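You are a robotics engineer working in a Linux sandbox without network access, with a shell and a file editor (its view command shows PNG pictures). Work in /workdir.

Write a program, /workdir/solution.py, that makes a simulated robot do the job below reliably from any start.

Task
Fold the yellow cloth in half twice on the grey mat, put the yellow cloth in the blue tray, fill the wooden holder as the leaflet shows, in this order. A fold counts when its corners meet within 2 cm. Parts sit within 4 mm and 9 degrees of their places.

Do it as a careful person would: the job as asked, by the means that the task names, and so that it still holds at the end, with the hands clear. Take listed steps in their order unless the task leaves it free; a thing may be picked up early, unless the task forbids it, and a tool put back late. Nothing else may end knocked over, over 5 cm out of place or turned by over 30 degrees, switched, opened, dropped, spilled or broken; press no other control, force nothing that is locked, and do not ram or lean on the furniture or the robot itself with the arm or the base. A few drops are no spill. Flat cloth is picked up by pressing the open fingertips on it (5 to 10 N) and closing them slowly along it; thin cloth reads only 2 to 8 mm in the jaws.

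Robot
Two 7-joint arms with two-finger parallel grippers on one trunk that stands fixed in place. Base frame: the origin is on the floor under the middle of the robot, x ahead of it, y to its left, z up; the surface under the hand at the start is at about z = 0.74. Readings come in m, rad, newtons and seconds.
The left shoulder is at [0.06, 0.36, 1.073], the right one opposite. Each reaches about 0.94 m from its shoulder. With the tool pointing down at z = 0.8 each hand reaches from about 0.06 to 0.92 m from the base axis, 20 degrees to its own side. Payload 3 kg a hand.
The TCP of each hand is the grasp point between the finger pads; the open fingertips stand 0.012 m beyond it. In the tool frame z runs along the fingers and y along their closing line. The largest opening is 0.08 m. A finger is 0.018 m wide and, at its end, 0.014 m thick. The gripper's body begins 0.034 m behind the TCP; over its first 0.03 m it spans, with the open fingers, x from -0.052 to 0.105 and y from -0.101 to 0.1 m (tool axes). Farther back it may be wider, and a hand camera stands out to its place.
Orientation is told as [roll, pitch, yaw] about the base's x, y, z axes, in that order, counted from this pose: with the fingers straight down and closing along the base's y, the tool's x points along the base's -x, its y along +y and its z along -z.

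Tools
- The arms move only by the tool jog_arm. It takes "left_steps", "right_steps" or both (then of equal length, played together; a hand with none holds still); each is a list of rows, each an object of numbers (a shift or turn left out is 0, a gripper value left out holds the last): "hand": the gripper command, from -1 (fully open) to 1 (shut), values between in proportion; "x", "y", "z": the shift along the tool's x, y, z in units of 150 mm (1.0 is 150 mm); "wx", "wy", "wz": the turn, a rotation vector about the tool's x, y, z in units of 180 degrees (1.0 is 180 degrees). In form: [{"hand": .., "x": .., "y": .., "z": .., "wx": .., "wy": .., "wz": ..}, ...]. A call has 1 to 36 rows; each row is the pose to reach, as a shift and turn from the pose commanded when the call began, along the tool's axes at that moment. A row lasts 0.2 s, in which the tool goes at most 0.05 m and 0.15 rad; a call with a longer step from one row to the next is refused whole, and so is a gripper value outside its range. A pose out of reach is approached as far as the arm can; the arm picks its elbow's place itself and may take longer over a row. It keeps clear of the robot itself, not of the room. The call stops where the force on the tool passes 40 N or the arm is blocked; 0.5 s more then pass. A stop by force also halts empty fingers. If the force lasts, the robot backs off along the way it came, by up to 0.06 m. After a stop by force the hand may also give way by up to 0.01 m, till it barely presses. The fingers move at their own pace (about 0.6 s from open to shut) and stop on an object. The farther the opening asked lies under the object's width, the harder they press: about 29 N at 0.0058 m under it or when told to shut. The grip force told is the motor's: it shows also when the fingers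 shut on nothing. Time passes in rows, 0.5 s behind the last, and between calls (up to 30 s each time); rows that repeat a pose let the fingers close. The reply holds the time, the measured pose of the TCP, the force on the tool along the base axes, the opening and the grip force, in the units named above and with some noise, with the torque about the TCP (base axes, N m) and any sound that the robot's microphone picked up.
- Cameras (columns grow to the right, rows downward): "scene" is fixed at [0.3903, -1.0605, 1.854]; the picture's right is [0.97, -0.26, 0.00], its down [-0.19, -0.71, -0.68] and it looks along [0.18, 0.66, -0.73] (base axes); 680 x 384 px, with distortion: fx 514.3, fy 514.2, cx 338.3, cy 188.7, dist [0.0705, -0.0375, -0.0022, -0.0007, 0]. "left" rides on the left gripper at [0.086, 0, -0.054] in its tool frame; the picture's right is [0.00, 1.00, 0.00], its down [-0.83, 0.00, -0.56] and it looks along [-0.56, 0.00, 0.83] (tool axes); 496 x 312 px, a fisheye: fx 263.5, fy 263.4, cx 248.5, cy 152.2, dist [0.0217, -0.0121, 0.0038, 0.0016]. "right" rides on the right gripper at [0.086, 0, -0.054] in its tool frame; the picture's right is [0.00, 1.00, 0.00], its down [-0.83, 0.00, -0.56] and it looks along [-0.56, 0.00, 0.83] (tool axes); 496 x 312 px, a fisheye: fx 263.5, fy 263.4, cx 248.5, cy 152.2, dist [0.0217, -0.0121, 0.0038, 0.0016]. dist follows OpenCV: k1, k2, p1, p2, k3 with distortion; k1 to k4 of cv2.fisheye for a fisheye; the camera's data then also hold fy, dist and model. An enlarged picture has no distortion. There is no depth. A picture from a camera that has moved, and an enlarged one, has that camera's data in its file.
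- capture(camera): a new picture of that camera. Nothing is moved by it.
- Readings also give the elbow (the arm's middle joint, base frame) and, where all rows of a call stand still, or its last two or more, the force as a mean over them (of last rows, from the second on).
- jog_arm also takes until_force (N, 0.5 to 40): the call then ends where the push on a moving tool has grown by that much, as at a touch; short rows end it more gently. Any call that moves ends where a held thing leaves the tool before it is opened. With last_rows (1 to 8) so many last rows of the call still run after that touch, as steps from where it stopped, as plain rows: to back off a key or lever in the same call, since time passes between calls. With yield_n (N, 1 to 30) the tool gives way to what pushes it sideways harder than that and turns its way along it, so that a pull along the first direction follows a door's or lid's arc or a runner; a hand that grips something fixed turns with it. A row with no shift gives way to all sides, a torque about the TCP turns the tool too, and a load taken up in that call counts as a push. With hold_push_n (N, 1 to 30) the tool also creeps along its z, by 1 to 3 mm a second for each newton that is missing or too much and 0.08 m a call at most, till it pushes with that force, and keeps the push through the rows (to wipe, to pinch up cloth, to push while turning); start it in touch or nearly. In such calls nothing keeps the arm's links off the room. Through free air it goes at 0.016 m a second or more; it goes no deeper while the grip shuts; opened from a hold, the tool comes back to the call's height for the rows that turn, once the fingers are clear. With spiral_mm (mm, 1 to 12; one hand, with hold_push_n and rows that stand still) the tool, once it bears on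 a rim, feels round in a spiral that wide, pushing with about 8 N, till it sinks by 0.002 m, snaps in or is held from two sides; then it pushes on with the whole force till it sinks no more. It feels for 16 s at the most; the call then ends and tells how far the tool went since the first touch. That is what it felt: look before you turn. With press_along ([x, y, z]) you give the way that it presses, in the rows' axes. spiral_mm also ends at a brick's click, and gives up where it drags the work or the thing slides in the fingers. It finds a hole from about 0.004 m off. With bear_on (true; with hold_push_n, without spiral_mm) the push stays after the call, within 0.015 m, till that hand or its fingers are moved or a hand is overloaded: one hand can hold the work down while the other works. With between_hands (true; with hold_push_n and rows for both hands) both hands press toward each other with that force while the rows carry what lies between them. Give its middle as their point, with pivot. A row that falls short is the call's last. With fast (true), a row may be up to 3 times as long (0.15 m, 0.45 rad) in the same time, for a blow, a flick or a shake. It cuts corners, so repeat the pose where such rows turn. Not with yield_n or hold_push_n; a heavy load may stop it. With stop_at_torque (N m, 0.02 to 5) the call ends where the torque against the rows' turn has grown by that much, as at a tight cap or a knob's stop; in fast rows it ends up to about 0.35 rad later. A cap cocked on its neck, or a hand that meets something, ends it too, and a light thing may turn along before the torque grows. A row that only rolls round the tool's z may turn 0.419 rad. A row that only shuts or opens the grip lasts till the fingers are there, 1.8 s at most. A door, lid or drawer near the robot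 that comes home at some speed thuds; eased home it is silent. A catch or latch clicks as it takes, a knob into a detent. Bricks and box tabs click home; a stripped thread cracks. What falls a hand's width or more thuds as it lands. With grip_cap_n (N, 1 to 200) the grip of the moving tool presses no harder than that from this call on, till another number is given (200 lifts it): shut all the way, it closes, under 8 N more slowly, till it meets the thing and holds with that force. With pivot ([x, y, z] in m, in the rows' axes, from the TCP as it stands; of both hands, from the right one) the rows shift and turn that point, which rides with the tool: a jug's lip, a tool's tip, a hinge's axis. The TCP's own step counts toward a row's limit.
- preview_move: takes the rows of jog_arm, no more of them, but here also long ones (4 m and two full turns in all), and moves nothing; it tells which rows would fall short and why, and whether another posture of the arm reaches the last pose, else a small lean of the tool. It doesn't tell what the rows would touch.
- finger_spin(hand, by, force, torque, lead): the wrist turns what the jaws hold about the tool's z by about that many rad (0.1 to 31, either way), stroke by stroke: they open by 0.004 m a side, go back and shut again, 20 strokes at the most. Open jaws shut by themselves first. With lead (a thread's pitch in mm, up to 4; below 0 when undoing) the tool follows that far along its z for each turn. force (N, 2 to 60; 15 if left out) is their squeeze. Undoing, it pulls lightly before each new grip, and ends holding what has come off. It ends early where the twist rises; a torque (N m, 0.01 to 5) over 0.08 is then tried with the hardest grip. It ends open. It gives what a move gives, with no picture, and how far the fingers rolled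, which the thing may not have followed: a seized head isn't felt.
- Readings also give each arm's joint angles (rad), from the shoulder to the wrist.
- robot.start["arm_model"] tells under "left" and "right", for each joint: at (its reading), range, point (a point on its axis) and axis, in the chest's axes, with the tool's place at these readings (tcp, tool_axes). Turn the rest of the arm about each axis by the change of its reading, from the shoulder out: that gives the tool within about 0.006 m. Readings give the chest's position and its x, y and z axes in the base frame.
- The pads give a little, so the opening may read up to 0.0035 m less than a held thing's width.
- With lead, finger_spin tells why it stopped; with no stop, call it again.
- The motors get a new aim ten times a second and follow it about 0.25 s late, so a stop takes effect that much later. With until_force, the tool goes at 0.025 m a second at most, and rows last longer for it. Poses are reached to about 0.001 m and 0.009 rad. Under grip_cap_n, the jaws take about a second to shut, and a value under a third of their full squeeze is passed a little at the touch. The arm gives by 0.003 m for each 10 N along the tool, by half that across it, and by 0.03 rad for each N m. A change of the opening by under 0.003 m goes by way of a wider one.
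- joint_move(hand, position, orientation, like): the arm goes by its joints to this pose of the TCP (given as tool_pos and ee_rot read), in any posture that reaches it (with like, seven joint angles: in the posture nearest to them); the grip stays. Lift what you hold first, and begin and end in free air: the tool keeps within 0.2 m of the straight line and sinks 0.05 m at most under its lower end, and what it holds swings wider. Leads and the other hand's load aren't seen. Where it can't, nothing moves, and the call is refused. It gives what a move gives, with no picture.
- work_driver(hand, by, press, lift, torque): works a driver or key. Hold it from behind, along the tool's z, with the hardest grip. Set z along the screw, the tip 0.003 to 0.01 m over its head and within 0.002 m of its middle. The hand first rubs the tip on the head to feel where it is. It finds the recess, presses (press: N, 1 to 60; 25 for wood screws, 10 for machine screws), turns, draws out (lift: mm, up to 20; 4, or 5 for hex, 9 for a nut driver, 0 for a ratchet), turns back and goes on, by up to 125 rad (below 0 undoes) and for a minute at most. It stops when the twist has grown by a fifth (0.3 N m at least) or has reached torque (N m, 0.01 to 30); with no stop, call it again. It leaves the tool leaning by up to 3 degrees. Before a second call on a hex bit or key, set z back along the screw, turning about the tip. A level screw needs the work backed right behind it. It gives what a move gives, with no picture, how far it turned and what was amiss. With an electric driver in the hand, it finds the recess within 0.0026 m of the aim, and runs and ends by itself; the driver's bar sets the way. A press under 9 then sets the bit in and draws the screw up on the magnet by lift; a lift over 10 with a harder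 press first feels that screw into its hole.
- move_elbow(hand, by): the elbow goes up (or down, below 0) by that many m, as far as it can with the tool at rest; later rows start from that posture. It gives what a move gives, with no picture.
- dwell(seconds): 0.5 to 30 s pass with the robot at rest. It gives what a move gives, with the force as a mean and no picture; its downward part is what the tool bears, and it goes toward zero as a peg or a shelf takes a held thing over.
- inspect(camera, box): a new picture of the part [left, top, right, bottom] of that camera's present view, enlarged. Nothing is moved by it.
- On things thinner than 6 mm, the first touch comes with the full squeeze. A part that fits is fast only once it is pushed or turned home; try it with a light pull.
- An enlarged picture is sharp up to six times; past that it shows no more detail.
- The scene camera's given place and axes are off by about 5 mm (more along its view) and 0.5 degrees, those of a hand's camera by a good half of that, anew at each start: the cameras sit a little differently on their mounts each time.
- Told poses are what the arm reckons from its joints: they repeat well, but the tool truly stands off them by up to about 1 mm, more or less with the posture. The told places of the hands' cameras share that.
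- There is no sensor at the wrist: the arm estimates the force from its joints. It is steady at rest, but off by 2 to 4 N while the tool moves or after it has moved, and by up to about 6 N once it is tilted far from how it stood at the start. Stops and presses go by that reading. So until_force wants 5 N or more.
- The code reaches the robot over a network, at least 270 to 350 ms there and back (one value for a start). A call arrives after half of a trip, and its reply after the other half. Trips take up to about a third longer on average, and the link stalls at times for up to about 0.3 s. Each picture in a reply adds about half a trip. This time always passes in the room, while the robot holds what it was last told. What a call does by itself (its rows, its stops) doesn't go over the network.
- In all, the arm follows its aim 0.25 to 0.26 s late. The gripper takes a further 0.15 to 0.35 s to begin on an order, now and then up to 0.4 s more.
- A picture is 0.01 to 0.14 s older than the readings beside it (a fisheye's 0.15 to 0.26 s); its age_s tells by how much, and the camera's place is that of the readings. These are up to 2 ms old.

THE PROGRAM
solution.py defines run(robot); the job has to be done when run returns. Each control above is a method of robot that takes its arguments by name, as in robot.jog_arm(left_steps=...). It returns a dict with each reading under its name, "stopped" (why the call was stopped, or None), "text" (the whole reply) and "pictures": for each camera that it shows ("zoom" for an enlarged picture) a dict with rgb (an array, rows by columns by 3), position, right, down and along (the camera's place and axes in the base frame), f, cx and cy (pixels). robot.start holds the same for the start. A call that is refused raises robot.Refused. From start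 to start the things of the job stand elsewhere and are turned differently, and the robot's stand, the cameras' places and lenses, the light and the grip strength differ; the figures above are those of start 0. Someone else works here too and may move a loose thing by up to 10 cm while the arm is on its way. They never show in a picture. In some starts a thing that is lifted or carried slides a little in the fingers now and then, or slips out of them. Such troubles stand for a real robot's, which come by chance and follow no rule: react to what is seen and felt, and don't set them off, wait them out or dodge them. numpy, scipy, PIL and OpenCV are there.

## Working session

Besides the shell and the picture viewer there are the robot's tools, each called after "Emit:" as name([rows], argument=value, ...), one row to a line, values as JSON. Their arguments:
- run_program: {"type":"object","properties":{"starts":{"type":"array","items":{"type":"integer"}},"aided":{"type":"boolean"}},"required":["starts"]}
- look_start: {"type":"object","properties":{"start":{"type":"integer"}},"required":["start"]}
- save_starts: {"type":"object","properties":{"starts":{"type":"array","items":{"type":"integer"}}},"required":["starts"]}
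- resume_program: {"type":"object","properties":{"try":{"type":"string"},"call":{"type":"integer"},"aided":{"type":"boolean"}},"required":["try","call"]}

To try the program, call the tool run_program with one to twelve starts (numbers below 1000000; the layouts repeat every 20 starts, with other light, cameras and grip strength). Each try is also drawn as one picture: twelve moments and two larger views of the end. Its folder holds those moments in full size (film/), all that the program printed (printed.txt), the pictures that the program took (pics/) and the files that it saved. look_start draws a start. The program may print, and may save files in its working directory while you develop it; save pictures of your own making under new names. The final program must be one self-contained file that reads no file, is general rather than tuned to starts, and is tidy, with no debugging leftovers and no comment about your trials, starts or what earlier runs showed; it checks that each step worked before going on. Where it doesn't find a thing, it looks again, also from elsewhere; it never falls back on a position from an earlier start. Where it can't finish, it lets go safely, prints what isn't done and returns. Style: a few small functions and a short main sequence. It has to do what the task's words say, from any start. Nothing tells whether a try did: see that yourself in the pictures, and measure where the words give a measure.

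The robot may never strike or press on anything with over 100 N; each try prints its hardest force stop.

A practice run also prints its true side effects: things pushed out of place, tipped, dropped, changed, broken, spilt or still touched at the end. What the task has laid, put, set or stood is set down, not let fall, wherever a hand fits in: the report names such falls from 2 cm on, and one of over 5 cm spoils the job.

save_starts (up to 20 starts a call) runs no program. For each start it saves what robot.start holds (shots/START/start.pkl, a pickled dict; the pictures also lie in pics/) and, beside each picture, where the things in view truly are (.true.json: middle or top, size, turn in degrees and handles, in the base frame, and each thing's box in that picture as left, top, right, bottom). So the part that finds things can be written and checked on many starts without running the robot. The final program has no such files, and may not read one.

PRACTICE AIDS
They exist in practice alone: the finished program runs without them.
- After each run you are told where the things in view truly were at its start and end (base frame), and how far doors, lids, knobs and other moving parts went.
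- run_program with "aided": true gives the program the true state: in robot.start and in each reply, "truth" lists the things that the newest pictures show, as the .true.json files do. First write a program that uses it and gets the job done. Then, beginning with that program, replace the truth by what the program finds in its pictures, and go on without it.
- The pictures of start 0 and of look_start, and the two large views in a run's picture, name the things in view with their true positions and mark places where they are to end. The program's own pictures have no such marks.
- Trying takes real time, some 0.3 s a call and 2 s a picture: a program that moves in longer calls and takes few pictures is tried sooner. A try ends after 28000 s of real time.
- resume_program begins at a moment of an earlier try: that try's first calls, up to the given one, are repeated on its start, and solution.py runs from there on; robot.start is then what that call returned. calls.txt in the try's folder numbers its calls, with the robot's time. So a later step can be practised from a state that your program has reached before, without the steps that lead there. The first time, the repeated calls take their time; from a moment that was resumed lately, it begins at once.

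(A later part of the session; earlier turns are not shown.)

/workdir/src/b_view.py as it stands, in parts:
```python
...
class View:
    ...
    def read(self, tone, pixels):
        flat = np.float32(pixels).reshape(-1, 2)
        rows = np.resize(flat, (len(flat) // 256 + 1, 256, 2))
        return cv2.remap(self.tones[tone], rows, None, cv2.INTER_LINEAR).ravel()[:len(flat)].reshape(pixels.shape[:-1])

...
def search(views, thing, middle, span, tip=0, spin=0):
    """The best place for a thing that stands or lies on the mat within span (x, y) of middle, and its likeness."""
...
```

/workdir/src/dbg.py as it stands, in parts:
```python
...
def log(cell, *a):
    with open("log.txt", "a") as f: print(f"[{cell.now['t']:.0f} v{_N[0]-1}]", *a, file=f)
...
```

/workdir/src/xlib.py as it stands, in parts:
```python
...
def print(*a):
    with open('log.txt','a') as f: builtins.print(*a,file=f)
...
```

```bash
cd /workdir && python3 sm.py 060 2520 2510; d=runs/060_start2520; grep -n "SHORT\|STEP\|TROUBLE\|UNW\|SCOOP\|joints" $d/log.txt | cut -c1-220 | head -40
```

```text
2510 v9:o0.31 SP v14:o0.86 SW STOP@150 v15:o0.86 F1 w1.9/1.9 v30:(7,13,296) TU v32:(8,14,296) F2 w2.4/2.4 v49:(4,7,11) ST SHORT@335 !hand_did_not_get_to v50:(4,7,11) ST SHORT@348 !hand_did_not_get_to v51:(4,7,11) ST SHORT@360 !hand_did_not_get_to v52:(4,7,11) SP !cloth_does_not_show v59:(11,13,83) SP v64:o0.49 SP v69:o0.45 GA STOP@608 !pinch_missed_the_cloth v70:o0.45 SP v75:o0.49 SP v80:o0.47 SP !pinch_missed_the_cloth v85:o0.48 SW v86:o0.49 SP !cloth_does_not_show v93:(4,64,207) SP v98:o0.5 SP v105:o0.41 GA !pinch_missed_the_cloth v106:o0.4 SP v111:o0.45 SP v116:o0.63 SW v117:o0.64 SW v118:o0.72 F1 w1.9/1.1 v135:(11,12,300) TU v137:(9,9,290) F2 w2.4/2.4 v154:(7,8,15) ST w5.1 v162:(7,8,17)
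2520 v12:o0.27 SP v19:o0.65 SW v20:o0.65 SW v21:o0.72 SP v26:o0.88 SW v27:o0.9 F1 w1.9/1.9 SHORT@301 SHORT@304 SHORT@306 SHORT@309 SHORT@311 SHORT@314 SHORT@316 SHORT@319 SHORT@321 SHORT@324 SHORT@326 SHORT@328 SHORT@331 SHORT@333 SHORT@336 SHORT@338 !cloth's_hem_does_not_lie SHORT@342 SHORT@344 SHORT@346 SHORT@349 SHORT@351 SHORT@354 SHORT@356 SHORT@359 SHORT@365 SHORT@368 SHORT@370 SHORT@373 SHORT@375 SHORT@378 SHORT@381 SHORT@384 SHORT@387 SHORT@390 SHORT@393 SHORT@396 SHORT@399 SHORT@402 SHORT@408 SHORT@410 UNWIND@410 v46:o0.53 SP v51:o0.57 SW v56:o0.6 SW v57:o0.63 SP v62:o0.9 SW v63:o0.91 F1 w2.6/1.9 v82:(10,14,292) TU v84:(9,14,292) F2 w2.2/3.0 UNWIND@803 v101:(8,8,20) ST w4.1 v109:(9,9,21)
24:[92 v12] STEP spread
37:[145 v19] STEP sweep
41:[167 v20] STEP sweep
44:[188 v21] STEP spread
57:[241 v26] STEP sweep
62:[264 v27] STEP fold_once
65:[288 v33] joints [[-2.389, 0.152], [-1.731, -0.089]] [np.float64(-0.003), np.float64(-0.0055)] | 707,206,1 708,-50,13 418,-62,0 423,232,3 top 22 open 0.93 d 256 285 401
66:[296 v35] SCOOP [0.0019, 0.0019] | 706,206,1 708,-50,13 430,-54,34 433,214,33 top 34 open 0.92 d 256 268 382
68:[301 v35] SHORT [[0.087, -0.002, 0.205, 0.186, -13.682, -3.047], [0.092, 0.002, 0.212, -0.218, -16.661, 3.193]]
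70:[304 v35] SHORT [[0.07, -0.001, 0.164, -0.163, -11.018, -0.365], [0.077, 0.003, 0.176, -0.014, -13.857, -0.23]]
72:[306 v35] SHORT [[0.061, 0.001, 0.143, -0.187, -9.84, 5.217], [0.077, -0.0, 0.174, -0.014, -13.857, -6.23]]
74:[309 v35] SHORT [[0.054, 0.0, 0.125, 0.162, -8.4, 0.065], [0.076, 0.001, 0.172, -0.052, -14.235, -0.535]]
77:[311 v35] SHORT [[0.047, 0.003, 0.11, 0.151, -7.401, 5.132], [0.075, -0.001, 0.17, -0.052, -14.235, -6.535]]
79:[314 v35] SHORT [[0.041, 0.003, 0.096, -0.039, -6.402, 0.02], [0.075, -0.001, 0.17, -0.158, -14.677, -0.281]]
82:[316 v35] SHORT [[0.036, 0.004, 0.084, 0.005, -5.723, 5.331], [0.075, -0.003, 0.168, -0.158, -14.677, -6.281]]
84:[319 v35] SHORT [[0.031, 0.004, 0.074, -0.193, -5.074, -0.002], [0.075, -0.003, 0.167, -0.158, -14.677, -0.281]]
87:[321 v35] SHORT [[0.027, 0.005, 0.065, -0.204, -4.287, 5.308], [0.074, -0.004, 0.165, -0.181, -14.779, -6.463]]
89:[324 v35] SHORT [[0.024, 0.006, 0.057, 0.06, -3.61, 0.012], [0.074, -0.005, 0.164, -0.16, -14.835, -0.574]]
92:[326 v35] SHORT [[-0.123, 0.003, 0.041, 0.119, -3.268, 5.097], [-0.088, -0.002, 0.151, -0.16, -14.835, -6.574]]
94:[328 v35] SHORT [[-0.106, 0.003, 0.035, 0.197, -2.734, 0.129], [-0.087, -0.002, 0.15, 0.009, -15.392, -0.134]]
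96:[331 v35] SHORT [[-0.076, 0.002, -0.075, -0.079, -8.527, 7.52], [-0.068, 0.0, 0.026, 0.056, -15.128, -5.827]]
98:[333 v35] SHORT [[-0.061, 0.001, -0.061, -0.263, -8.245, -0.028], [-0.06, 0.001, 0.026, 0.214, -13.946, -0.58]]
100:[336 v35] SHORT [[0.12, 0.001, -0.086, -0.169, 0.778, 1.878], [0.137, 0.001, -0.013, 0.214, -13.946, -6.58]]
102:[338 v35] SHORT [[0.099, 0.001, -0.072, -0.181, 0.927, 0.004], [0.136, 0.001, -0.011, 0.089, -14.329, -0.212]]
104:[338 v37] TROUBLE the cloth's hem does not lie straight
106:[342 v37] SHORT [[0.044, -0.008, 0.09, -0.158, 0.593, 5.716], [0.085, 0.012, 0.162, 0.089, -14.329, -6.212]]
108:[344 v37] SHORT [[0.038, -0.006, 0.079, -0.158, 0.593, -0.284], [0.084, 0.012, 0.161, 0.089, -14.329, -0.212]]
110:[346 v37] SHORT [[0.033, -0.003, 0.069, -0.163, 0.596, 4.971], [0.084, 0.009, 0.159, 0.139, -14.718, -6.726]]
112:[349 v37] SHORT [[0.03, -0.002, 0.061, 0.068, 0.579, 0.172], [0.085, 0.009, 0.16, 0.088, -14.895, -0.22]]
115:[351 v37] SHORT [[0.026, 0.001, 0.054, 0.219, 0.436, 5.197], [0.083, 0.006, 0.158, 0.023, -14.985, -6.529]]
117:[354 v37] SHORT [[0.023, 0.002, 0.048, 0.462, 0.598, -0.004], [0.084, 0.006, 0.157, -0.102, -15.253, -0.277]]
121:[356 v37] SHORT [[-0.122, -0.001, 0.032, 0.104, 0.415, 5.083], [-0.08, 0.008, 0.145, -0.107, -15.196, -6.278]]
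123:[359 v37] SHORT [[-0.105, -0.002, 0.028, 0.233, 0.554, -0.116], [-0.077, 0.009, 0.144, -0.107, -15.196, -0.278]]
125:[365 v37] SHORT [[0.065, 0.0, -0.001, -0.225, -0.192, 0.213], [0.089, 0.003, 0.002, 0.014, -0.573, -0.099]]
127:[368 v37] SHORT [[0.016, -0.0, 0.0, -0.149, 0.085, -0.285], [0.043, 0.002, 0.002, 0.428, -0.478, 0.002]]
129:[370 v37] SHORT [[0.108, 0.0, 0.009, -0.213, 0.02, 4.97], [0.148, 0.002, 0.012, 0.424, -0.989, -6.395]]
131:[373 v37] SHORT [[0.09, 0.0, 0.007, -0.149, 0.084, 0.116], [0.145, 0.003, 0.013, 0.346, -1.368, -0.108]]
133:[375 v37] SHORT [[0.079, 0.0, 0.107, -0.207, 0.076, 5.428], [0.143, 0.004, 0.125, 0.346, -1.368, -6.108]]
135:[378 v37] SHORT [[0.069, 0.0, 0.094, -0.13, -0.308, -0.172], [0.14, 0.003, 0.123, 0.275, -1.751, -0.395]]
138:[381 v39] SHORT [[0.061, 0.0, 0.114, -0.212, 0.018, 5.371], [0.138, 0.004, 0.155, 0.206, -2.246, -6.11]]
```

```bash
cd /workdir && cat > jstat.py <<'E'
import glob,re,numpy as np
for d in sorted(glob.glob('runs/05[1-2]_*')+glob.glob('runs/059_*')+glob.glob('runs/060_*')):
    try: L=open(d+'/joints.txt').read().splitlines()
    except: continue
    J={'l':[], 'r':[]}
    for l in L:
        for h in 'lr':
            m=re.search(r' %s \[(.*?)\] \[(.*?)\]'%h,l)
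            J[h].append([float(x) for x in m[1].split(',')]+[float(x) for x in m[2].split(',')])
    o=[]
    for h in 'lr':
        a=np.array(J[h]); hi=a[a[:,2]>0.99]
        o.append(f"{h} j1 {a[:,3].min():.2f} {a[:,3].max():.2f} hi j1 {hi[:,3].min():.2f} {hi[:,3].max():.2f} frac>1.4 {np.mean(abs(hi[:,3])>1.4):.2f} >1.8 {np.mean(abs(hi[:,3])>1.8):.2f}")
    print(d[5:],*o)
E
python3 jstat.py
```

```text
051_start2400 l j1 -1.78 1.61 hi j1 -1.78 0.73 frac>1.4 0.02 >1.8 0.00 r j1 -0.12 1.51 hi j1 -0.11 0.74 frac>1.4 0.00 >1.8 0.00
051_start2402 l j1 -2.34 0.68 hi j1 -2.34 0.31 frac>1.4 0.01 >1.8 0.01 r j1 -0.35 0.88 hi j1 -0.14 0.37 frac>1.4 0.00 >1.8 0.00
051_start2403 l j1 -1.86 1.20 hi j1 -1.86 0.40 frac>1.4 0.02 >1.8 0.01 r j1 -0.45 1.15 hi j1 -0.20 0.47 frac>1.4 0.00 >1.8 0.00
051_start2405 l j1 -1.33 0.80 hi j1 -1.33 0.46 frac>1.4 0.00 >1.8 0.00 r j1 -0.36 1.33 hi j1 -0.16 0.65 frac>1.4 0.00 >1.8 0.00
051_start2408 l j1 -1.40 0.75 hi j1 -1.40 0.39 frac>1.4 0.01 >1.8 0.00 r j1 -0.45 1.12 hi j1 -0.14 0.43 frac>1.4 0.00 >1.8 0.00
051_start2411 l j1 -1.70 1.41 hi j1 -1.70 0.41 frac>1.4 0.01 >1.8 0.00 r j1 -0.38 1.28 hi j1 -0.28 0.52 frac>1.4 0.00 >1.8 0.00
051_start2413 l j1 -1.44 0.74 hi j1 -1.44 0.52 frac>1.4 0.01 >1.8 0.00 r j1 -0.33 1.11 hi j1 -0.28 0.43 frac>1.4 0.00 >1.8 0.00
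051_start2414 l j1 -1.66 1.21 hi j1 -1.66 0.63 frac>1.4 0.01 >1.8 0.00 r j1 -0.65 1.47 hi j1 -0.52 0.73 frac>1.4 0.00 >1.8 0.00
051_start2415 l j1 -1.43 0.80 hi j1 -1.43 0.53 frac>1.4 0.01 >1.8 0.00 r j1 -0.27 1.36 hi j1 -0.22 0.48 frac>1.4 0.00 >1.8 0.00
051_start2416 l j1 -2.43 0.92 hi j1 -2.43 0.50 frac>1.4 0.01 >1.8 0.01 r j1 -0.23 2.39 hi j1 -0.15 2.39 frac>1.4 0.01 >1.8 0.01
051_start2421 l j1 -1.65 0.71 hi j1 -1.65 0.33 frac>1.4 0.01 >1.8 0.00 r j1 -0.29 1.26 hi j1 -0.26 0.49 frac>1.4 0.00 >1.8 0.00
051_start2430 l j1 -2.32 1.24 hi j1 -2.32 0.61 frac>1.4 0.03 >1.8 0.01 r j1 -0.20 2.51 hi j1 -0.13 2.09 frac>1.4 0.01 >1.8 0.01
052_start2400 l j1 -1.79 0.84 hi j1 -1.79 0.34 frac>1.4 0.05 >1.8 0.00 r j1 -0.12 1.52 hi j1 -0.10 0.72 frac>1.4 0.00 >1.8 0.00
052_start2402 l j1 -1.31 0.64 hi j1 -1.31 0.34 frac>1.4 0.00 >1.8 0.00 r j1 -0.16 0.91 hi j1 -0.16 0.39 frac>1.4 0.00 >1.8 0.00
052_start2403 l j1 -1.58 0.64 hi j1 -1.58 0.40 frac>1.4 0.01 >1.8 0.00 r j1 -0.45 1.13 hi j1 -0.09 0.52 frac>1.4 0.00 >1.8 0.00
052_start2404 l j1 -0.58 0.81 hi j1 -0.58 0.46 frac>1.4 0.00 >1.8 0.00 r j1 -0.93 0.59 hi j1 -0.93 0.28 frac>1.4 0.00 >1.8 0.00
052_start2406 l j1 -0.04 0.34 hi j1 -0.04 0.34 frac>1.4 0.00 >1.8 0.00 r j1 -0.13 0.26 hi j1 -0.11 0.24 frac>1.4 0.00 >1.8 0.00
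052_start2407 l j1 -0.63 0.75 hi j1 -0.54 0.34 frac>1.4 0.00 >1.8 0.00 r j1 -0.57 0.73 hi j1 -0.57 0.32 frac>1.4 0.00 >1.8 0.00
052_start2409 l j1 -1.13 1.15 hi j1 -1.13 0.46 frac>1.4 0.00 >1.8 0.00 r j1 -0.81 1.02 hi j1 -0.81 0.24 frac>1.4 0.00 >1.8 0.00
052_start2412 l j1 -1.40 0.69 hi j1 -1.40 0.36 frac>1.4 0.00 >1.8 0.00 r j1 -0.56 1.33 hi j1 -0.20 0.34 frac>1.4 0.00 >1.8 0.00
052_start2417 l j1 -1.54 0.98 hi j1 -1.54 0.40 frac>1.4 0.01 >1.8 0.00 r j1 -0.34 1.61 hi j1 -0.12 1.41 frac>1.4 0.01 >1.8 0.00
052_start2418 l j1 -1.68 0.63 hi j1 -1.68 0.28 frac>1.4 0.01 >1.8 0.00 r j1 -0.29 1.01 hi j1 -0.09 0.47 frac>1.4 0.00 >1.8 0.00
052_start2421 l j1 -2.10 1.30 hi j1 -1.67 0.33 frac>1.4 0.02 >1.8 0.00 r j1 -0.39 1.32 hi j1 -0.24 0.54 frac>1.4 0.00 >1.8 0.00
052_start2430 l j1 -1.66 0.93 hi j1 -1.66 0.63 frac>1.4 0.02 >1.8 0.00 r j1 -0.17 1.72 hi j1 -0.12 1.21 frac>1.4 0.00 >1.8 0.00
059_start2492 l j1 -1.40 0.95 hi j1 -1.40 0.38 frac>1.4 0.00 >1.8 0.00 r j1 -0.45 1.32 hi j1 -0.19 0.53 frac>1.4 0.00 >1.8 0.00
059_start2493 l j1 -1.46 0.63 hi j1 -1.46 0.42 frac>1.4 0.01 >1.8 0.00 r j1 -0.28 1.11 hi j1 -0.22 0.39 frac>1.4 0.00 >1.8 0.00
059_start2494 l j1 -2.52 1.05 hi j1 -2.52 0.43 frac>1.4 0.03 >1.8 0.01 r j1 -0.58 1.58 hi j1 -0.11 1.12 frac>1.4 0.00 >1.8 0.00
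059_start2495 l j1 -1.37 0.88 hi j1 -1.37 0.43 frac>1.4 0.00 >1.8 0.00 r j1 -0.29 1.42 hi j1 -0.29 0.45 frac>1.4 0.00 >1.8 0.00
059_start2496 l j1 -2.48 1.16 hi j1 -2.48 0.36 frac>1.4 0.01 >1.8 0.00 r j1 -0.39 1.57 hi j1 -0.15 1.03 frac>1.4 0.00 >1.8 0.00
059_start2497 l j1 -0.22 1.59 hi j1 -0.02 1.25 frac>1.4 0.00 >1.8 0.00 r j1 -0.78 1.60 hi j1 -0.46 0.59 frac>1.4 0.00 >1.8 0.00
059_start2498 l j1 -1.72 0.63 hi j1 -1.72 0.28 frac>1.4 0.01 >1.8 0.00 r j1 -0.31 0.93 hi j1 -0.31 0.41 frac>1.4 0.00 >1.8 0.00
059_start2499 l j1 -2.51 0.59 hi j1 -2.51 0.40 frac>1.4 0.01 >1.8 0.01 r j1 -0.30 1.10 hi j1 -0.27 0.46 frac>1.4 0.00 >1.8 0.00
059_start2500 l j1 -1.79 1.90 hi j1 -1.79 1.90 frac>1.4 0.03 >1.8 0.01 r j1 -0.44 1.49 hi j1 -0.29 0.54 frac>1.4 0.00 >1.8 0.00
059_start2501 l j1 -1.62 0.79 hi j1 -1.62 0.34 frac>1.4 0.01 >1.8 0.00 r j1 -0.47 1.38 hi j1 -0.27 0.86 frac>1.4 0.00 >1.8 0.00
059_start2502 l j1 -1.41 0.78 hi j1 -1.41 0.35 frac>1.4 0.01 >1.8 0.00 r j1 -0.29 0.90 hi j1 -0.15 0.39 frac>1.4 0.00 >1.8 0.00
059_start2503 l j1 -1.50 0.77 hi j1 -1.50 0.47 frac>1.4 0.01 >1.8 0.00 r j1 -0.52 1.10 hi j1 -0.13 0.48 frac>1.4 0.00 >1.8 0.00
060_start2496 l j1 -2.50 1.59 hi j1 -2.50 0.75 frac>1.4 0.01 >1.8 0.01 r j1 -0.39 1.57 hi j1 -0.14 0.93 frac>1.4 0.00 >1.8 0.00
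060_start2504 l j1 -0.91 0.79 hi j1 -0.91 0.43 frac>1.4 0.00 >1.8 0.00 r j1 -0.42 0.84 hi j1 -0.28 0.35 frac>1.4 0.00 >1.8 0.00
060_start2505 l j1 -0.99 1.12 hi j1 -0.99 0.53 frac>1.4 0.00 >1.8 0.00 r j1 -0.37 1.33 hi j1 -0.18 0.54 frac>1.4 0.00 >1.8 0.00
060_start2506 l j1 -2.47 1.30 hi j1 -2.47 0.49 frac>1.4 0.01 >1.8 0.01 r j1 -0.19 1.97 hi j1 -0.11 1.97 frac>1.4 0.01 >1.8 0.01
060_start2507 l j1 -1.00 0.64 hi j1 -0.96 0.31 frac>1.4 0.00 >1.8 0.00 r j1 -0.52 0.79 hi j1 -0.52 0.33 frac>1.4 0.00 >1.8 0.00
060_start2508 l j1 -0.99 0.89 hi j1 -0.99 0.51 frac>1.4 0.00 >1.8 0.00 r j1 -0.46 1.13 hi j1 -0.13 0.32 frac>1.4 0.00 >1.8 0.00
060_start2509 l j1 -0.98 0.90 hi j1 -0.98 0.63 frac>1.4 0.00 >1.8 0.00 r j1 -0.59 1.12 hi j1 -0.33 0.22 frac>1.4 0.00 >1.8 0.00
060_start2510 l j1 -2.03 2.87 hi j1 -2.03 2.26 frac>1.4 0.23 >1.8 0.14 r j1 -0.54 1.73 hi j1 -0.54 1.23 frac>1.4 0.00 >1.8 0.00
060_start2511 l j1 -1.03 0.77 hi j1 -1.03 0.33 frac>1.4 0.00 >1.8 0.00 r j1 -0.39 1.20 hi j1 -0.29 0.41 frac>1.4 0.00 >1.8 0.00
060_start2512 l j1 -0.86 1.33 hi j1 -0.86 0.45 frac>1.4 0.00 >1.8 0.00 r j1 -0.50 1.38 hi j1 -0.32 0.33 frac>1.4 0.00 >1.8 0.00
060_start2520 l j1 -1.96 1.02 hi j1 -1.96 0.65 frac>1.4 0.05 >1.8 0.01 r j1 -0.20 1.58 hi j1 -0.10 0.69 frac>1.4 0.00 >1.8 0.00
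060_start2523 l j1 -0.99 0.78 hi j1 -0.99 0.46 frac>1.4 0.00 >1.8 0.00 r j1 -0.52 1.11 hi j1 -0.15 0.46 frac>1.4 0.00 >1.8 0.00
```

```bash
cd /workdir && awk '$1>255 && $1<365' runs/060_start2510/joints.txt | sed -E 's/ r \[.*//' | cut -c1-170; echo; grep -n "LAG\|SHORT" runs/060_start2510/log.txt | head -5 | cut -c1-700
```

```text
259.6 264.5 [] l [0.4469, 0.1601, 0.8117] [-0.456, 0.37, 0.785, 2.585, -0.613, 0.332, -0.791] [-1.1, 1.0, 0.2]
264.5 267.3 [] l [0.4464, 0.1524, 0.7709] [-0.255, 0.482, 0.569, 2.525, -0.785, 0.26, -0.627] [0.0, 0.4, 0.7]
267.3 269.5 ['until_force'] l [0.4458, 0.154, 0.7551] [-0.197, 0.522, 0.497, 2.506, -0.841, 0.23, -0.585] [-1.4, 0.8, 0.7]
269.5 270.5 [] l [0.4458, 0.1541, 0.7549] [-0.195, 0.522, 0.496, 2.506, -0.843, 0.23, -0.583] [-2.2, 0.4, 2.2]
270.5 274.1 ['hold_push_n'] l [0.4097, 0.1501, 0.7548] [-0.171, 0.483, 0.52, 2.571, -0.785, 0.264, -0.497] [1.7, 0.5, 3.7]
274.1 276.2 [] l [0.4074, 0.1502, 0.8099] [-0.424, 0.319, 0.829, 2.648, -0.506, 0.368, -0.7] [-0.2, -0.8, -0.6]
277.5 280.9 [] l [0.385, 0.1536, 0.7936] [0.241, 0.262, 0.175, 2.628, -1.838, 0.183, 0.648] [0.3, 1.0, 0.2]
280.9 283.2 [] l [0.3821, 0.1531, 0.7448] [0.204, 0.44, 0.229, 2.536, -2.103, 0.255, 0.909] [-1.2, -0.5, 0.2]
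283.2 291.2 [] l [0.3827, 0.1542, 0.772] [0.222, 0.34, 0.201, 2.585, -1.984, 0.209, 0.799] [0.7, -0.3, 0.3]
291.2 296.5 [] l [0.5296, 0.1532, 1.0807] [0.478, -0.136, -0.098, 2.217, 0.136, 1.012, -1.269] [-0.8, 0.2, -2.0]
296.5 298.8 [] l [0.3552, 0.1552, 1.0804] [0.579, -0.627, -0.023, 2.651, 0.119, 1.08, -1.056] [-0.3, -0.2, -0.5]
298.8 300.8 [] l [0.3697, 0.1545, 0.9554] [0.583, -0.258, -0.037, 2.653, 0.122, 0.922, -1.108] [-1.5, 0.9, 1.1]
300.8 305.1 [] l [0.5707, 0.1542, 0.9149] [2.316, -0.579, -1.946, 2.213, -0.616, 0.75, -0.805] [-2.0, 0.3, -0.9]
305.1 307.2 [] l [0.5696, 0.1558, 0.9363] [2.248, -0.552, -1.868, 2.22, -0.576, 0.778, -0.827] [-0.7, 0.5, -1.2]
307.2 309.2 [] l [0.5701, 0.1555, 0.9477] [2.224, -0.545, -1.833, 2.213, -0.56, 0.805, -0.843] [-0.8, 0.4, -0.9]
309.2 315.2 [] l [0.4636, 0.1425, 0.7958] [2.279, -0.935, -1.944, 2.48, -1.731, 0.859, 0.103] [-0.5, -0.6, 0.1]
315.2 317.5 [] l [0.4183, 0.1422, 0.7663] [2.321, -0.942, -2.007, 2.574, -1.953, 0.88, 0.312] [0.2, -2.0, -0.3]
317.5 320.0 [] l [0.4085, 0.1434, 0.7636] [2.313, -0.956, -2.009, 2.574, -1.868, 0.873, 0.262] [-1.3, 0.1, -0.2]
320.0 321.9 [] l [0.3998, 0.1423, 0.765] [2.283, -1.009, -1.99, 2.529, -1.545, 0.883, -0.01] [-0.1, 0.7, -0.3]
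321.9 323.9 ['until_force'] l [0.3995, 0.142, 0.7576] [2.302, -1.021, -2.012, 2.519, -1.562, 0.881, -0.002] [-1.5, 1.2, 2.5]
323.9 325.5 [] l [0.3999, 0.1426, 0.8112] [2.183, -0.949, -1.834, 2.574, -1.405, 0.922, -0.077] [-0.9, 0.5, -0.4]
325.5 330.3 [] l [0.4715, 0.0828, 1.0197] [2.239, -0.529, -1.564, 2.122, -0.375, 1.264, 0.89] [-2.2, 1.0, 0.0]
330.3 333.7 [] l [0.4673, 0.0674, 0.7826] [2.855, -0.665, -2.335, 2.293, -0.946, 0.569, 2.075] [-0.8, -0.4, 1.0]
335.0 337.6 [] l [0.4671, 0.0682, 0.8987] [2.531, -0.422, -1.936, 2.36, -0.604, 0.721, 1.854] [-1.7, 0.1, -0.5]
337.6 339.3 [] l [0.4664, 0.0676, 0.8991] [2.531, -0.422, -1.932, 2.36, -0.602, 0.724, 1.854] [-1.6, 0.5, -0.8]
339.3 342.6 [] l [0.4789, 0.0858, 1.0196] [2.258, -0.646, -1.557, 2.094, -0.48, 1.314, 0.953] [-2.2, -0.4, -1.0]
342.6 346.9 [] l [0.469, 0.0693, 0.7832] [2.857, -0.658, -2.34, 2.292, -0.934, 0.569, 2.065] [-0.3, -0.6, -0.8]
348.2 350.6 [] l [0.4684, 0.069, 0.8995] [2.525, -0.428, -1.93, 2.356, -0.609, 0.73, 1.855] [-0.5, 0.6, -0.8]
350.6 352.3 [] l [0.4684, 0.0688, 0.8996] [2.527, -0.429, -1.93, 2.354, -0.609, 0.731, 1.855] [-1.2, 0.2, -0.4]
352.3 355.5 [] l [0.4777, 0.0861, 1.02] [2.248, -0.637, -1.548, 2.103, -0.48, 1.306, 0.956] [-1.6, -0.5, -0.1]
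355.5 359.1 [] l [0.4679, 0.0688, 0.7819] [2.866, -0.658, -2.347, 2.292, -0.934, 0.565, 2.072] [-1.3, 0.0, -0.4]
360.4 363.5 [] l [0.4682, 0.0694, 0.8997] [2.527, -0.422, -1.932, 2.356, -0.604, 0.728, 1.857] [-0.5, -0.9, 0.0]
363.5 365.2 [] l [0.468, 0.0689, 0.9004] [2.525, -0.422, -1.929, 2.356, -0.602, 0.73, 1.855] [-0.7, -0.9, -0.4]

75:[276 v34] LAG [[0.001, 0.0, 0.002, -0.264, 0.458, 0.088], [0.002, 0.001, 0.003, -0.079, 0.292, -0.125]] [] {'left': array([  0.408 ,   0.1505,   0.812 , -90.    ,  -3.4269,  -1.9369,   0.    ]), 'right': array([ 0.408 ,  0.0395,  0.812 , 90.    ,  0.    ,  4.    ,  0.    ])} [[-0.424, 0.319, 0.829, 2.648, -0.506, 0.368, -0.7], [0.897, 0.408, -0.035, 2.32, 0.178, 0.367, -0.873]]
86:[334 v49] LAG [[0.0, 0.001, -0.013, 0.078, 0.518, 0.377]] ['left hand out of reach, approached as far as the arm can: row 10 (row 10: joint 1, 7 at its end (1 is at the shoulder); short by 0.012 m and 0.0 rad)'] {'left': array([ 0.4674,  0.0679,  0.77  , 46.4872,  0.    ,  0.    ,  0.07  ])} [[2.855, -0.665, -2.335, 2.293, -0.946, 0.569, 2.075]]
87:[335 v49] SHORT [[0.0, 0.0, -0.013, 0.078, 0.518, 0.377]]
91:[347 v50] LAG [[-0.002, -0.001, -0.013, 0.31, 0.522, 0.215]] ['left hand out of reach, approached as far as the arm can: row 11 (row 11: joint 1, 7 at its end (1 is at the shoulder); short by 0.012 m and 0.017 rad)'] {'left': array([ 0.4673,  0.0679,  0.77  , 46.7188,  0.    ,  0.    ,  0.07  ])} [[2.857, -0.658, -2.34, 2.292, -0.934, 0.569, 2.065]]
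92:[348 v50] SHORT [[-0.002, -0.001, -0.013, 0.31, 0.522, 0.215]]
```

```bash
cd /workdir && awk '$1>262 && $1<315' runs/060_start2520/joints.txt | python3 -c "
import sys,re
for l in sys.stdin:
    m=re.search(r' r \[(.*?)\] \[(.*?)\]',l); n=re.search(r' l \[(.*?)\] \[(.*?)\]',l); print(l.split()[0],m[1],'|',m[2],'||',n[2])
"; grep -n "LAG" runs/060_start2520/log.txt | head -2 | cut -c1-900; cat ik.py | head -60
```

```text
264.5 0.4974, -0.0476, 0.8115 | 0.225, 0.45, 0.354, 2.281, -0.239, 0.407, -0.737 || -0.328, 0.384, 0.553, 2.454, -0.356, 0.367, -1.119
269.6 0.4969, -0.0431, 0.7698 | 0.29, 0.559, 0.284, 2.246, -0.304, 0.326, -0.681 || -0.236, 0.492, 0.429, 2.423, -0.466, 0.295, -1.052
272.4 0.4972, -0.0436, 0.7549 | 0.307, 0.597, 0.264, 2.232, -0.319, 0.3, -0.67 || -0.19, 0.532, 0.375, 2.41, -0.503, 0.255, -1.018
274.7 0.4972, -0.0435, 0.7547 | 0.307, 0.597, 0.262, 2.232, -0.321, 0.3, -0.67 || -0.19, 0.532, 0.375, 2.41, -0.503, 0.253, -1.018
275.7 0.4588, -0.0467, 0.7546 | 0.3, 0.552, 0.288, 2.339, -0.342, 0.25, -0.696 || -0.124, 0.452, 0.325, 2.58, -0.517, 0.136, -0.885
280.3 0.4571, -0.0459, 0.8115 | 0.218, 0.398, 0.396, 2.389, -0.267, 0.356, -0.74 || -0.346, 0.276, 0.59, 2.648, -0.339, 0.26, -1.021
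282.3 0.432, -0.042, 0.7979 | 1.251, 0.461, -0.614, 2.419, -1.312, 0.026, 0.466 || 0.396, 0.305, -0.155, 2.519, -2.155, 0.054, 0.836
286.1 0.4293, -0.0424, 0.7473 | 1.319, 0.684, -0.675, 2.251, -1.731, -0.089, 1.007 || 0.251, 0.459, 0.023, 2.442, -2.389, 0.152, 1.072
288.4 0.4302, -0.0431, 0.7724 | 1.581, 0.798, -0.962, 2.25, -1.719, -0.293, 1.091 || 0.321, 0.377, -0.052, 2.48, -2.285, 0.11, 0.972
296.5 0.478, -0.0418, 0.8787 | 1.182, 0.588, -0.595, 1.834, -2.859, -0.571, 2.054 || 0.257, 0.019, 0.056, 2.719, -0.237, 0.171, -1.033
301.1 0.4934, -0.0417, 0.9145 | 0.84, 0.459, -0.297, 1.833, -2.847, -0.574, 1.936 || 0.204, -0.061, 0.136, 2.651, 0.37, 0.33, -1.566
304.0 0.4935, -0.0419, 0.9162 | 0.843, 0.457, -0.302, 1.831, -2.848, -0.578, 1.937 || 0.187, -0.091, 0.133, 2.606, 0.311, 0.426, -1.518
306.4 0.4941, -0.0427, 0.9183 | 0.838, 0.449, -0.3, 1.84, -2.845, -0.569, 1.93 || 0.182, -0.108, 0.12, 2.559, 0.314, 0.513, -1.532
308.9 0.495, -0.0435, 0.9203 | 0.838, 0.447, -0.302, 1.838, -2.845, -0.574, 1.929 || 0.171, -0.119, 0.12, 2.515, 0.267, 0.586, -1.492
311.2 0.4947, -0.0433, 0.9202 | 0.852, 0.445, -0.312, 1.84, -2.855, -0.569, 1.941 || 0.168, -0.126, 0.11, 2.475, 0.278, 0.649, -1.503
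313.8 0.4956, -0.044, 0.9221 | 0.852, 0.443, -0.314, 1.838, -2.857, -0.574, 1.941 || 0.161, -0.126, 0.11, 2.436, 0.248, 0.702, -1.478
59:[258 v26] LAG [[0.0, -0.001, 0.004, 0.0, -0.114, 0.01], [-0.001, 0.001, 0.0, -0.0, 0.0, 0.0]] [] {'left': array([  0.5515,   0.2121,   0.812 , -94.8818,   0.    ,   0.    ,   0.08  ]), 'right': array([ 0.5261, -0.0657,  0.812 , 84.9123, -0.0102, -0.1141,  0.08  ])} [[-0.127, 0.422, 0.375, 2.334, -0.363, 0.436, -1.108], [0.173, 0.489, 0.363, 2.196, -0.349, 0.513, -0.675]]
67:[300 v35] LAG [[0.088, -0.001, 0.205, 0.179, -13.682, -2.991], [0.092, 0.002, 0.211, -0.235, -16.662, 3.305]] ['right hand out of reach, approached as far as the arm can: row 5 (row 5: joint 5, 6, 7 at its end (1 is at the shoulder); short by 0.008 m and 0.017 rad)'] {'left': array([  0.57  ,   0.2096,   1.09  , -90.    ,   0.    ,  -5.    ,   0.    ]), 'right': array([ 0.57  , -0.0395,  1.09  , 90.    ,  0.    ,  5.    ,  0.    ])} [[0.257, 0.019, 0.056, 2.719, -0.237, 0.171, -1.033], [1.182, 0.588, -0.595, 1.834, -2.859, -0.571, 2.054]]
from lv import *
from scipy.optimize import least_squares
M=pickle.load(open(sorted(glob.glob('shots/*/start.pkl'))[0],'rb'))['arm_model']
def fk(hand,q):
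    m=M[hand]; J=[dict(at=a,point=p,axis=x) for a,p,x in zip(m['at'],m['point'],m['axis'])]
    R=np.eye(3); t=np.zeros(3); el=None
    for i,(j,a) in enumerate(zip(J,q)):
        if i==3: el=R@np.array(j['point'])+t
        r=Rotation.from_rotvec(np.array(j['axis'])*(a-j['at'])).as_matrix(); p=np.array(j['point']); t=t+R@(p-r@p); R=R@r
    return R@np.array(m['tcp'])+t+(0,0,1.073),R@np.array(m['tool_axes']).T,el+(0,0,1.073)
def ik(hand,pose,q3,q0):
    f=lambda q:(lambda p,R,e:vec(p-pose[:3],.3*Rotation.from_matrix(R.T@tool_axes(pose)).as_rotvec()))(*fk(hand,np.insert(q,2,q3)))
    r=least_squares(f,np.delete(q0,2)); return np.insert(r.x,2,q3)
if __name__=='__main__':
    class C: pass
    for front in (.38,.43,.48,.53,.58):
        C.front=front
        for y in (.13,.28):
            print(front,y,[ik('left',at_edge(C,-.025,y,-.02,-90,lean,.07),q3,[0,.5,0,2.3,0,-.3,-1.5])[[1,3,4,5]].round(2).tolist() for lean,q3 in ((30,0),(18,0),(18,-.6),(10,0))])
```

```bash
cd /workdir && awk '$0 ~ /29[0-9]\.|28[5-9]\.|30[0-2]\./' runs/060_start2520/calls.txt | head -12; head -3 runs/060_start2520/calls.txt; grep "edge felt\|edges" runs/060_start2520/log.txt | cut -c1-120; for d in runs/05[129]_* runs/060_*; do [ $d = runs/060_start2520 ] && continue; grep -H "SHORT" $d/log.txt | cut -c1-170; done; cat x9.py
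python3 - <<'E'
import glob,re
for d in sorted(glob.glob('runs/05[129]_*')+glob.glob('runs/060_*')):
    T=[int(l[1:].split()[0]) for l in open(d+'/log.txt') if 'SCOOP' in l]
    L=open(d+'/joints.txt').read().splitlines(); o=[]
    for t in T:
        l=[l for l in L if float(l.split()[1])<=t+0.6][-1]
        for h in 'lr':
            j=[float(x) for x in re.search(r' %s \[(.*?)\] \[(.*?)\]'%h,l)[2].split(',')]
            if j[5]<0.0: o.append((h,j[4],j[5]))
    if o: print(d,o)
E
```

```text
138 286.1 s jog_arm
139 286.4 s capture
140 286.9 s capture
141 288.4 s jog_arm
142 296.5 s jog_arm
143 296.8 s capture
144 297.3 s capture
145 299.8 s jog_arm
146 301.1 s dwell
147 302.7 s jog_arm
1 1.2 s dwell
2 1.5 s capture
3 2.0 s capture
[12 v5] edges 0.4300000000000001 -0.5959999999999999 [array([-0.0011, -0.0016,  0.0008]), array([ 0.0028,  0.0002, -0.00
[84 v11] edge felt 0.4300000000000001 4.526340015525987e-05
runs/051_start2403/log.txt:[536 v67] SHORT [[0.058, 0.002, 0.122, 0.17, -10.068, -2.206], [0.054, -0.001, 0.11, -0.233, -9.09, 1.971]]
runs/051_start2403/log.txt:[669 v80] SHORT [[-0.003, -0.013, 0.002, -0.731, -0.305, -0.848], [-0.004, 0.011, 0.002, 0.537, -0.169, 0.71]]
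runs/051_start2403/log.txt:[737 v86] SHORT [[0.019, 0.001, -0.032, -0.115, 2.914, 1.71]]
runs/052_start2421/log.txt:[407 v52] SHORT [[0.06, 0.001, 0.122, -0.082, -10.194, -2.019], [0.053, -0.002, 0.111, 0.149, -8.881, 2.204]]
runs/059_start2500/log.txt:[466 v59] SHORT [[0.017, 0.0, 0.034, -0.214, -2.819, -0.482], [0.01, -0.001, 0.022, -0.235, -1.582, 0.467]]
runs/060_start2496/log.txt:[328 v44] SHORT [[0.048, 0.001, 0.098, -0.085, -7.776, -2.379], [0.043, -0.001, 0.088, 0.255, -7.391, 2.115]]
runs/060_start2510/log.txt:[335 v49] SHORT [[0.0, 0.0, -0.013, 0.078, 0.518, 0.377]]
runs/060_start2510/log.txt:[348 v50] SHORT [[-0.002, -0.001, -0.013, 0.31, 0.522, 0.215]]
runs/060_start2510/log.txt:[360 v51] SHORT [[-0.0, -0.001, -0.012, -0.004, 0.484, 0.095]]
def run(robot):
    cell = resumed(robot); cell.front = VAR["front"]
    l, r = cell.pose("left"), cell.pose("right"); cell.lane = (l[1] + r[1]) / 2
    hem = grid([cell.front], cell.lane + (l[1] - r[1] + .03) * vec(.5, -.5)); span = min(CLOTH, l[1] - r[1] + .03) - 2 * VAR.get("inset", INSET)
    holds = corner_holds(hem, span); lean = VAR["lean"]
    starts = pad_paths(holds, (-0.028, 0.04, lean, 0.08), (-0.028, -0.018, lean, 0.08))
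    cell.must_move({hand: cell.route(hand, above, MAT) + [above, start] for hand, (above, start) in starts.items()}, 0.025)
    for step in VAR["path"]:
        cell.must_move(pad_paths(holds, step, step), 0.0025)
        v = cell.look("left"); y = holds["left"][1] + .012
        P = grid([y], MAT + np.linspace(.055, -.025, 240), cell.front + np.linspace(-.035, .065, 300))[:, [2, 0, 1]].reshape(240, 300, 3)
        show(cv2.convertScaleAbs(cv2.remap(v.lens["rgb"], v.pixels(P).astype(np.float32), None, 2), alpha=1.5), str(step))
        c = np.array(truth(cell, "yellow cloth")["own_corners"]); log(cell, step, ((c[np.argmax(c @ (-1, 1, 0))] - vec(holds["left"][:2], MAT)) * 1e3).round(), cell.width("left"))
runs/051_start2400 [('r', -1.265, -0.086), ('l', -1.025, -0.401)]
runs/051_start2403 [('r', -0.496, -0.058), ('r', -0.461, -0.063), ('l', -1.107, -0.36), ('r', -0.927, -0.002)]
runs/051_start2405 [('r', -0.48, -0.346), ('r', -0.319, -0.209)]
runs/051_start2408 [('r', -0.648, -0.157), ('r', -0.595, -0.016)]
runs/051_start2411 [('r', -1.129, -0.091), ('l', -1.208, -0.276)]
runs/051_start2413 [('r', -0.67, -0.131)]
runs/051_start2414 [('r', -1.869, -0.072), ('r', -0.672, -0.059), ('l', -1.71, -0.021)]
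runs/051_start2415 [('r', -0.956, -0.309), ('r', -0.714, -0.115)]
runs/051_start2416 [('r', -0.272, -0.288), ('r', 0.185, -0.148)]
runs/051_start2421 [('r', -1.204, -0.051)]
runs/051_start2430 [('r', -1.424, -0.096), ('r', -0.347, -0.026), ('l', 0.199, -0.298)]
runs/052_start2400 [('r', -1.372, -0.077)]
runs/052_start2403 [('r', -0.599, -0.052)]
runs/052_start2409 [('l', -0.972, -0.229), ('l', -0.99, -0.037), ('r', -1.262, -0.028)]
runs/052_start2412 [('r', -0.71, -0.307)]
runs/052_start2417 [('r', -0.253, -0.262), ('r', 0.206, -0.112)]
runs/052_start2421 [('r', -0.593, -0.14), ('l', -0.623, -0.365)]
runs/052_start2430 [('r', -1.276, -0.159), ('r', -0.314, -0.012)]
runs/059_start2492 [('r', -0.611, -0.297), ('r', -0.55, -0.166)]
runs/059_start2493 [('r', -0.709, -0.129)]
runs/059_start2494 [('r', -0.405, -0.232), ('r', -0.15, -0.087)]
runs/059_start2495 [('r', -1.105, -0.309), ('r', -0.768, -0.091)]
runs/059_start2496 [('r', -0.771, -0.342), ('r', -0.243, -0.143)]
runs/059_start2497 [('r', -0.993, -0.342), ('l', -0.435, -0.293), ('r', -0.508, -0.11), ('l', -0.162, -0.183)]
runs/059_start2500 [('r', -1.408, -0.094), ('l', -0.456, -0.398)]
runs/059_start2501 [('r', -0.311, -0.126)]
runs/059_start2503 [('r', -0.648, -0.031)]
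runs/060_start2496 [('r', -0.766, -0.346), ('l', -0.468, -0.284), ('r', -0.222, -0.152)]
runs/060_start2505 [('r', -0.515, -0.346), ('r', -0.375, -0.209)]
runs/060_start2506 [('r', -0.773, -0.354), ('l', -1.937, -0.037), ('r', -0.237, -0.155)]
runs/060_start2508 [('r', -0.684, -0.162), ('r', -0.703, -0.002)]
runs/060_start2509 [('r', -0.7, -0.255), ('r', -0.714, -0.11)]
runs/060_start2510 [('r', -0.955, -0.152), ('r', -0.234, -0.014), ('l', -0.565, -0.483), ('l', 0.204, -0.333)]
runs/060_start2511 [('r', -1.384, -0.037)]
runs/060_start2512 [('r', -0.934, -0.361), ('l', -1.141, -0.127), ('r', -0.869, -0.148)]
runs/060_start2520 [('r', -1.719, -0.293), ('r', -1.391, -0.124)]
runs/060_start2523 [('r', -0.628, -0.037)]
```

```bash
cd /workdir && grep -n "def resumed" -A14 -r *.py src/*.py | head -40; cat x1.py
```

```text
rs.py:12:def resumed(robot):
rs.py-13-    cell = Cell(robot); log(cell, "VAR", VAR)
rs.py-14-    cell.front, cell.right_end, offs = {E}
rs.py-15-    for hand, o in zip(HANDS, offs): cell.mounts[hand][2] = vec(o)
rs.py-16-    for thing in cell.things: thing.place = vec({P}[thing.name])
rs.py-17-    cell.cloth = vec(truth(cell, "yellow cloth")["centre"][:2])[None]; cell.lane = cell.cloth[0, 1]
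rs.py-18-    return cell
rs.py-19-'''+open(exp).read())
rs.py-20-os.system('/workdir/build.sh /tmp/x.py')

def run(robot):
    if "resumed" in globals():
        cell = resumed(robot); cell.front = VAR["front"]; cell.lane = VAR["lane"]; cell.folds = VAR.get("folds", 0)
    else:
        VAR.update(flip=int(abs(robot.start["pictures"]["left"]["rgb"].astype(int).sum())) % 2, steps=9)
        cell = Cell(robot); log(cell, "VAR", VAR)
        survey(cell); persist(cell, 14, "lane", clear_lane); feel_edge(cell)
    try: persist(cell, VAR["steps"], "cloth", work_cloth)
    except Trouble as t: print("Not done")
```

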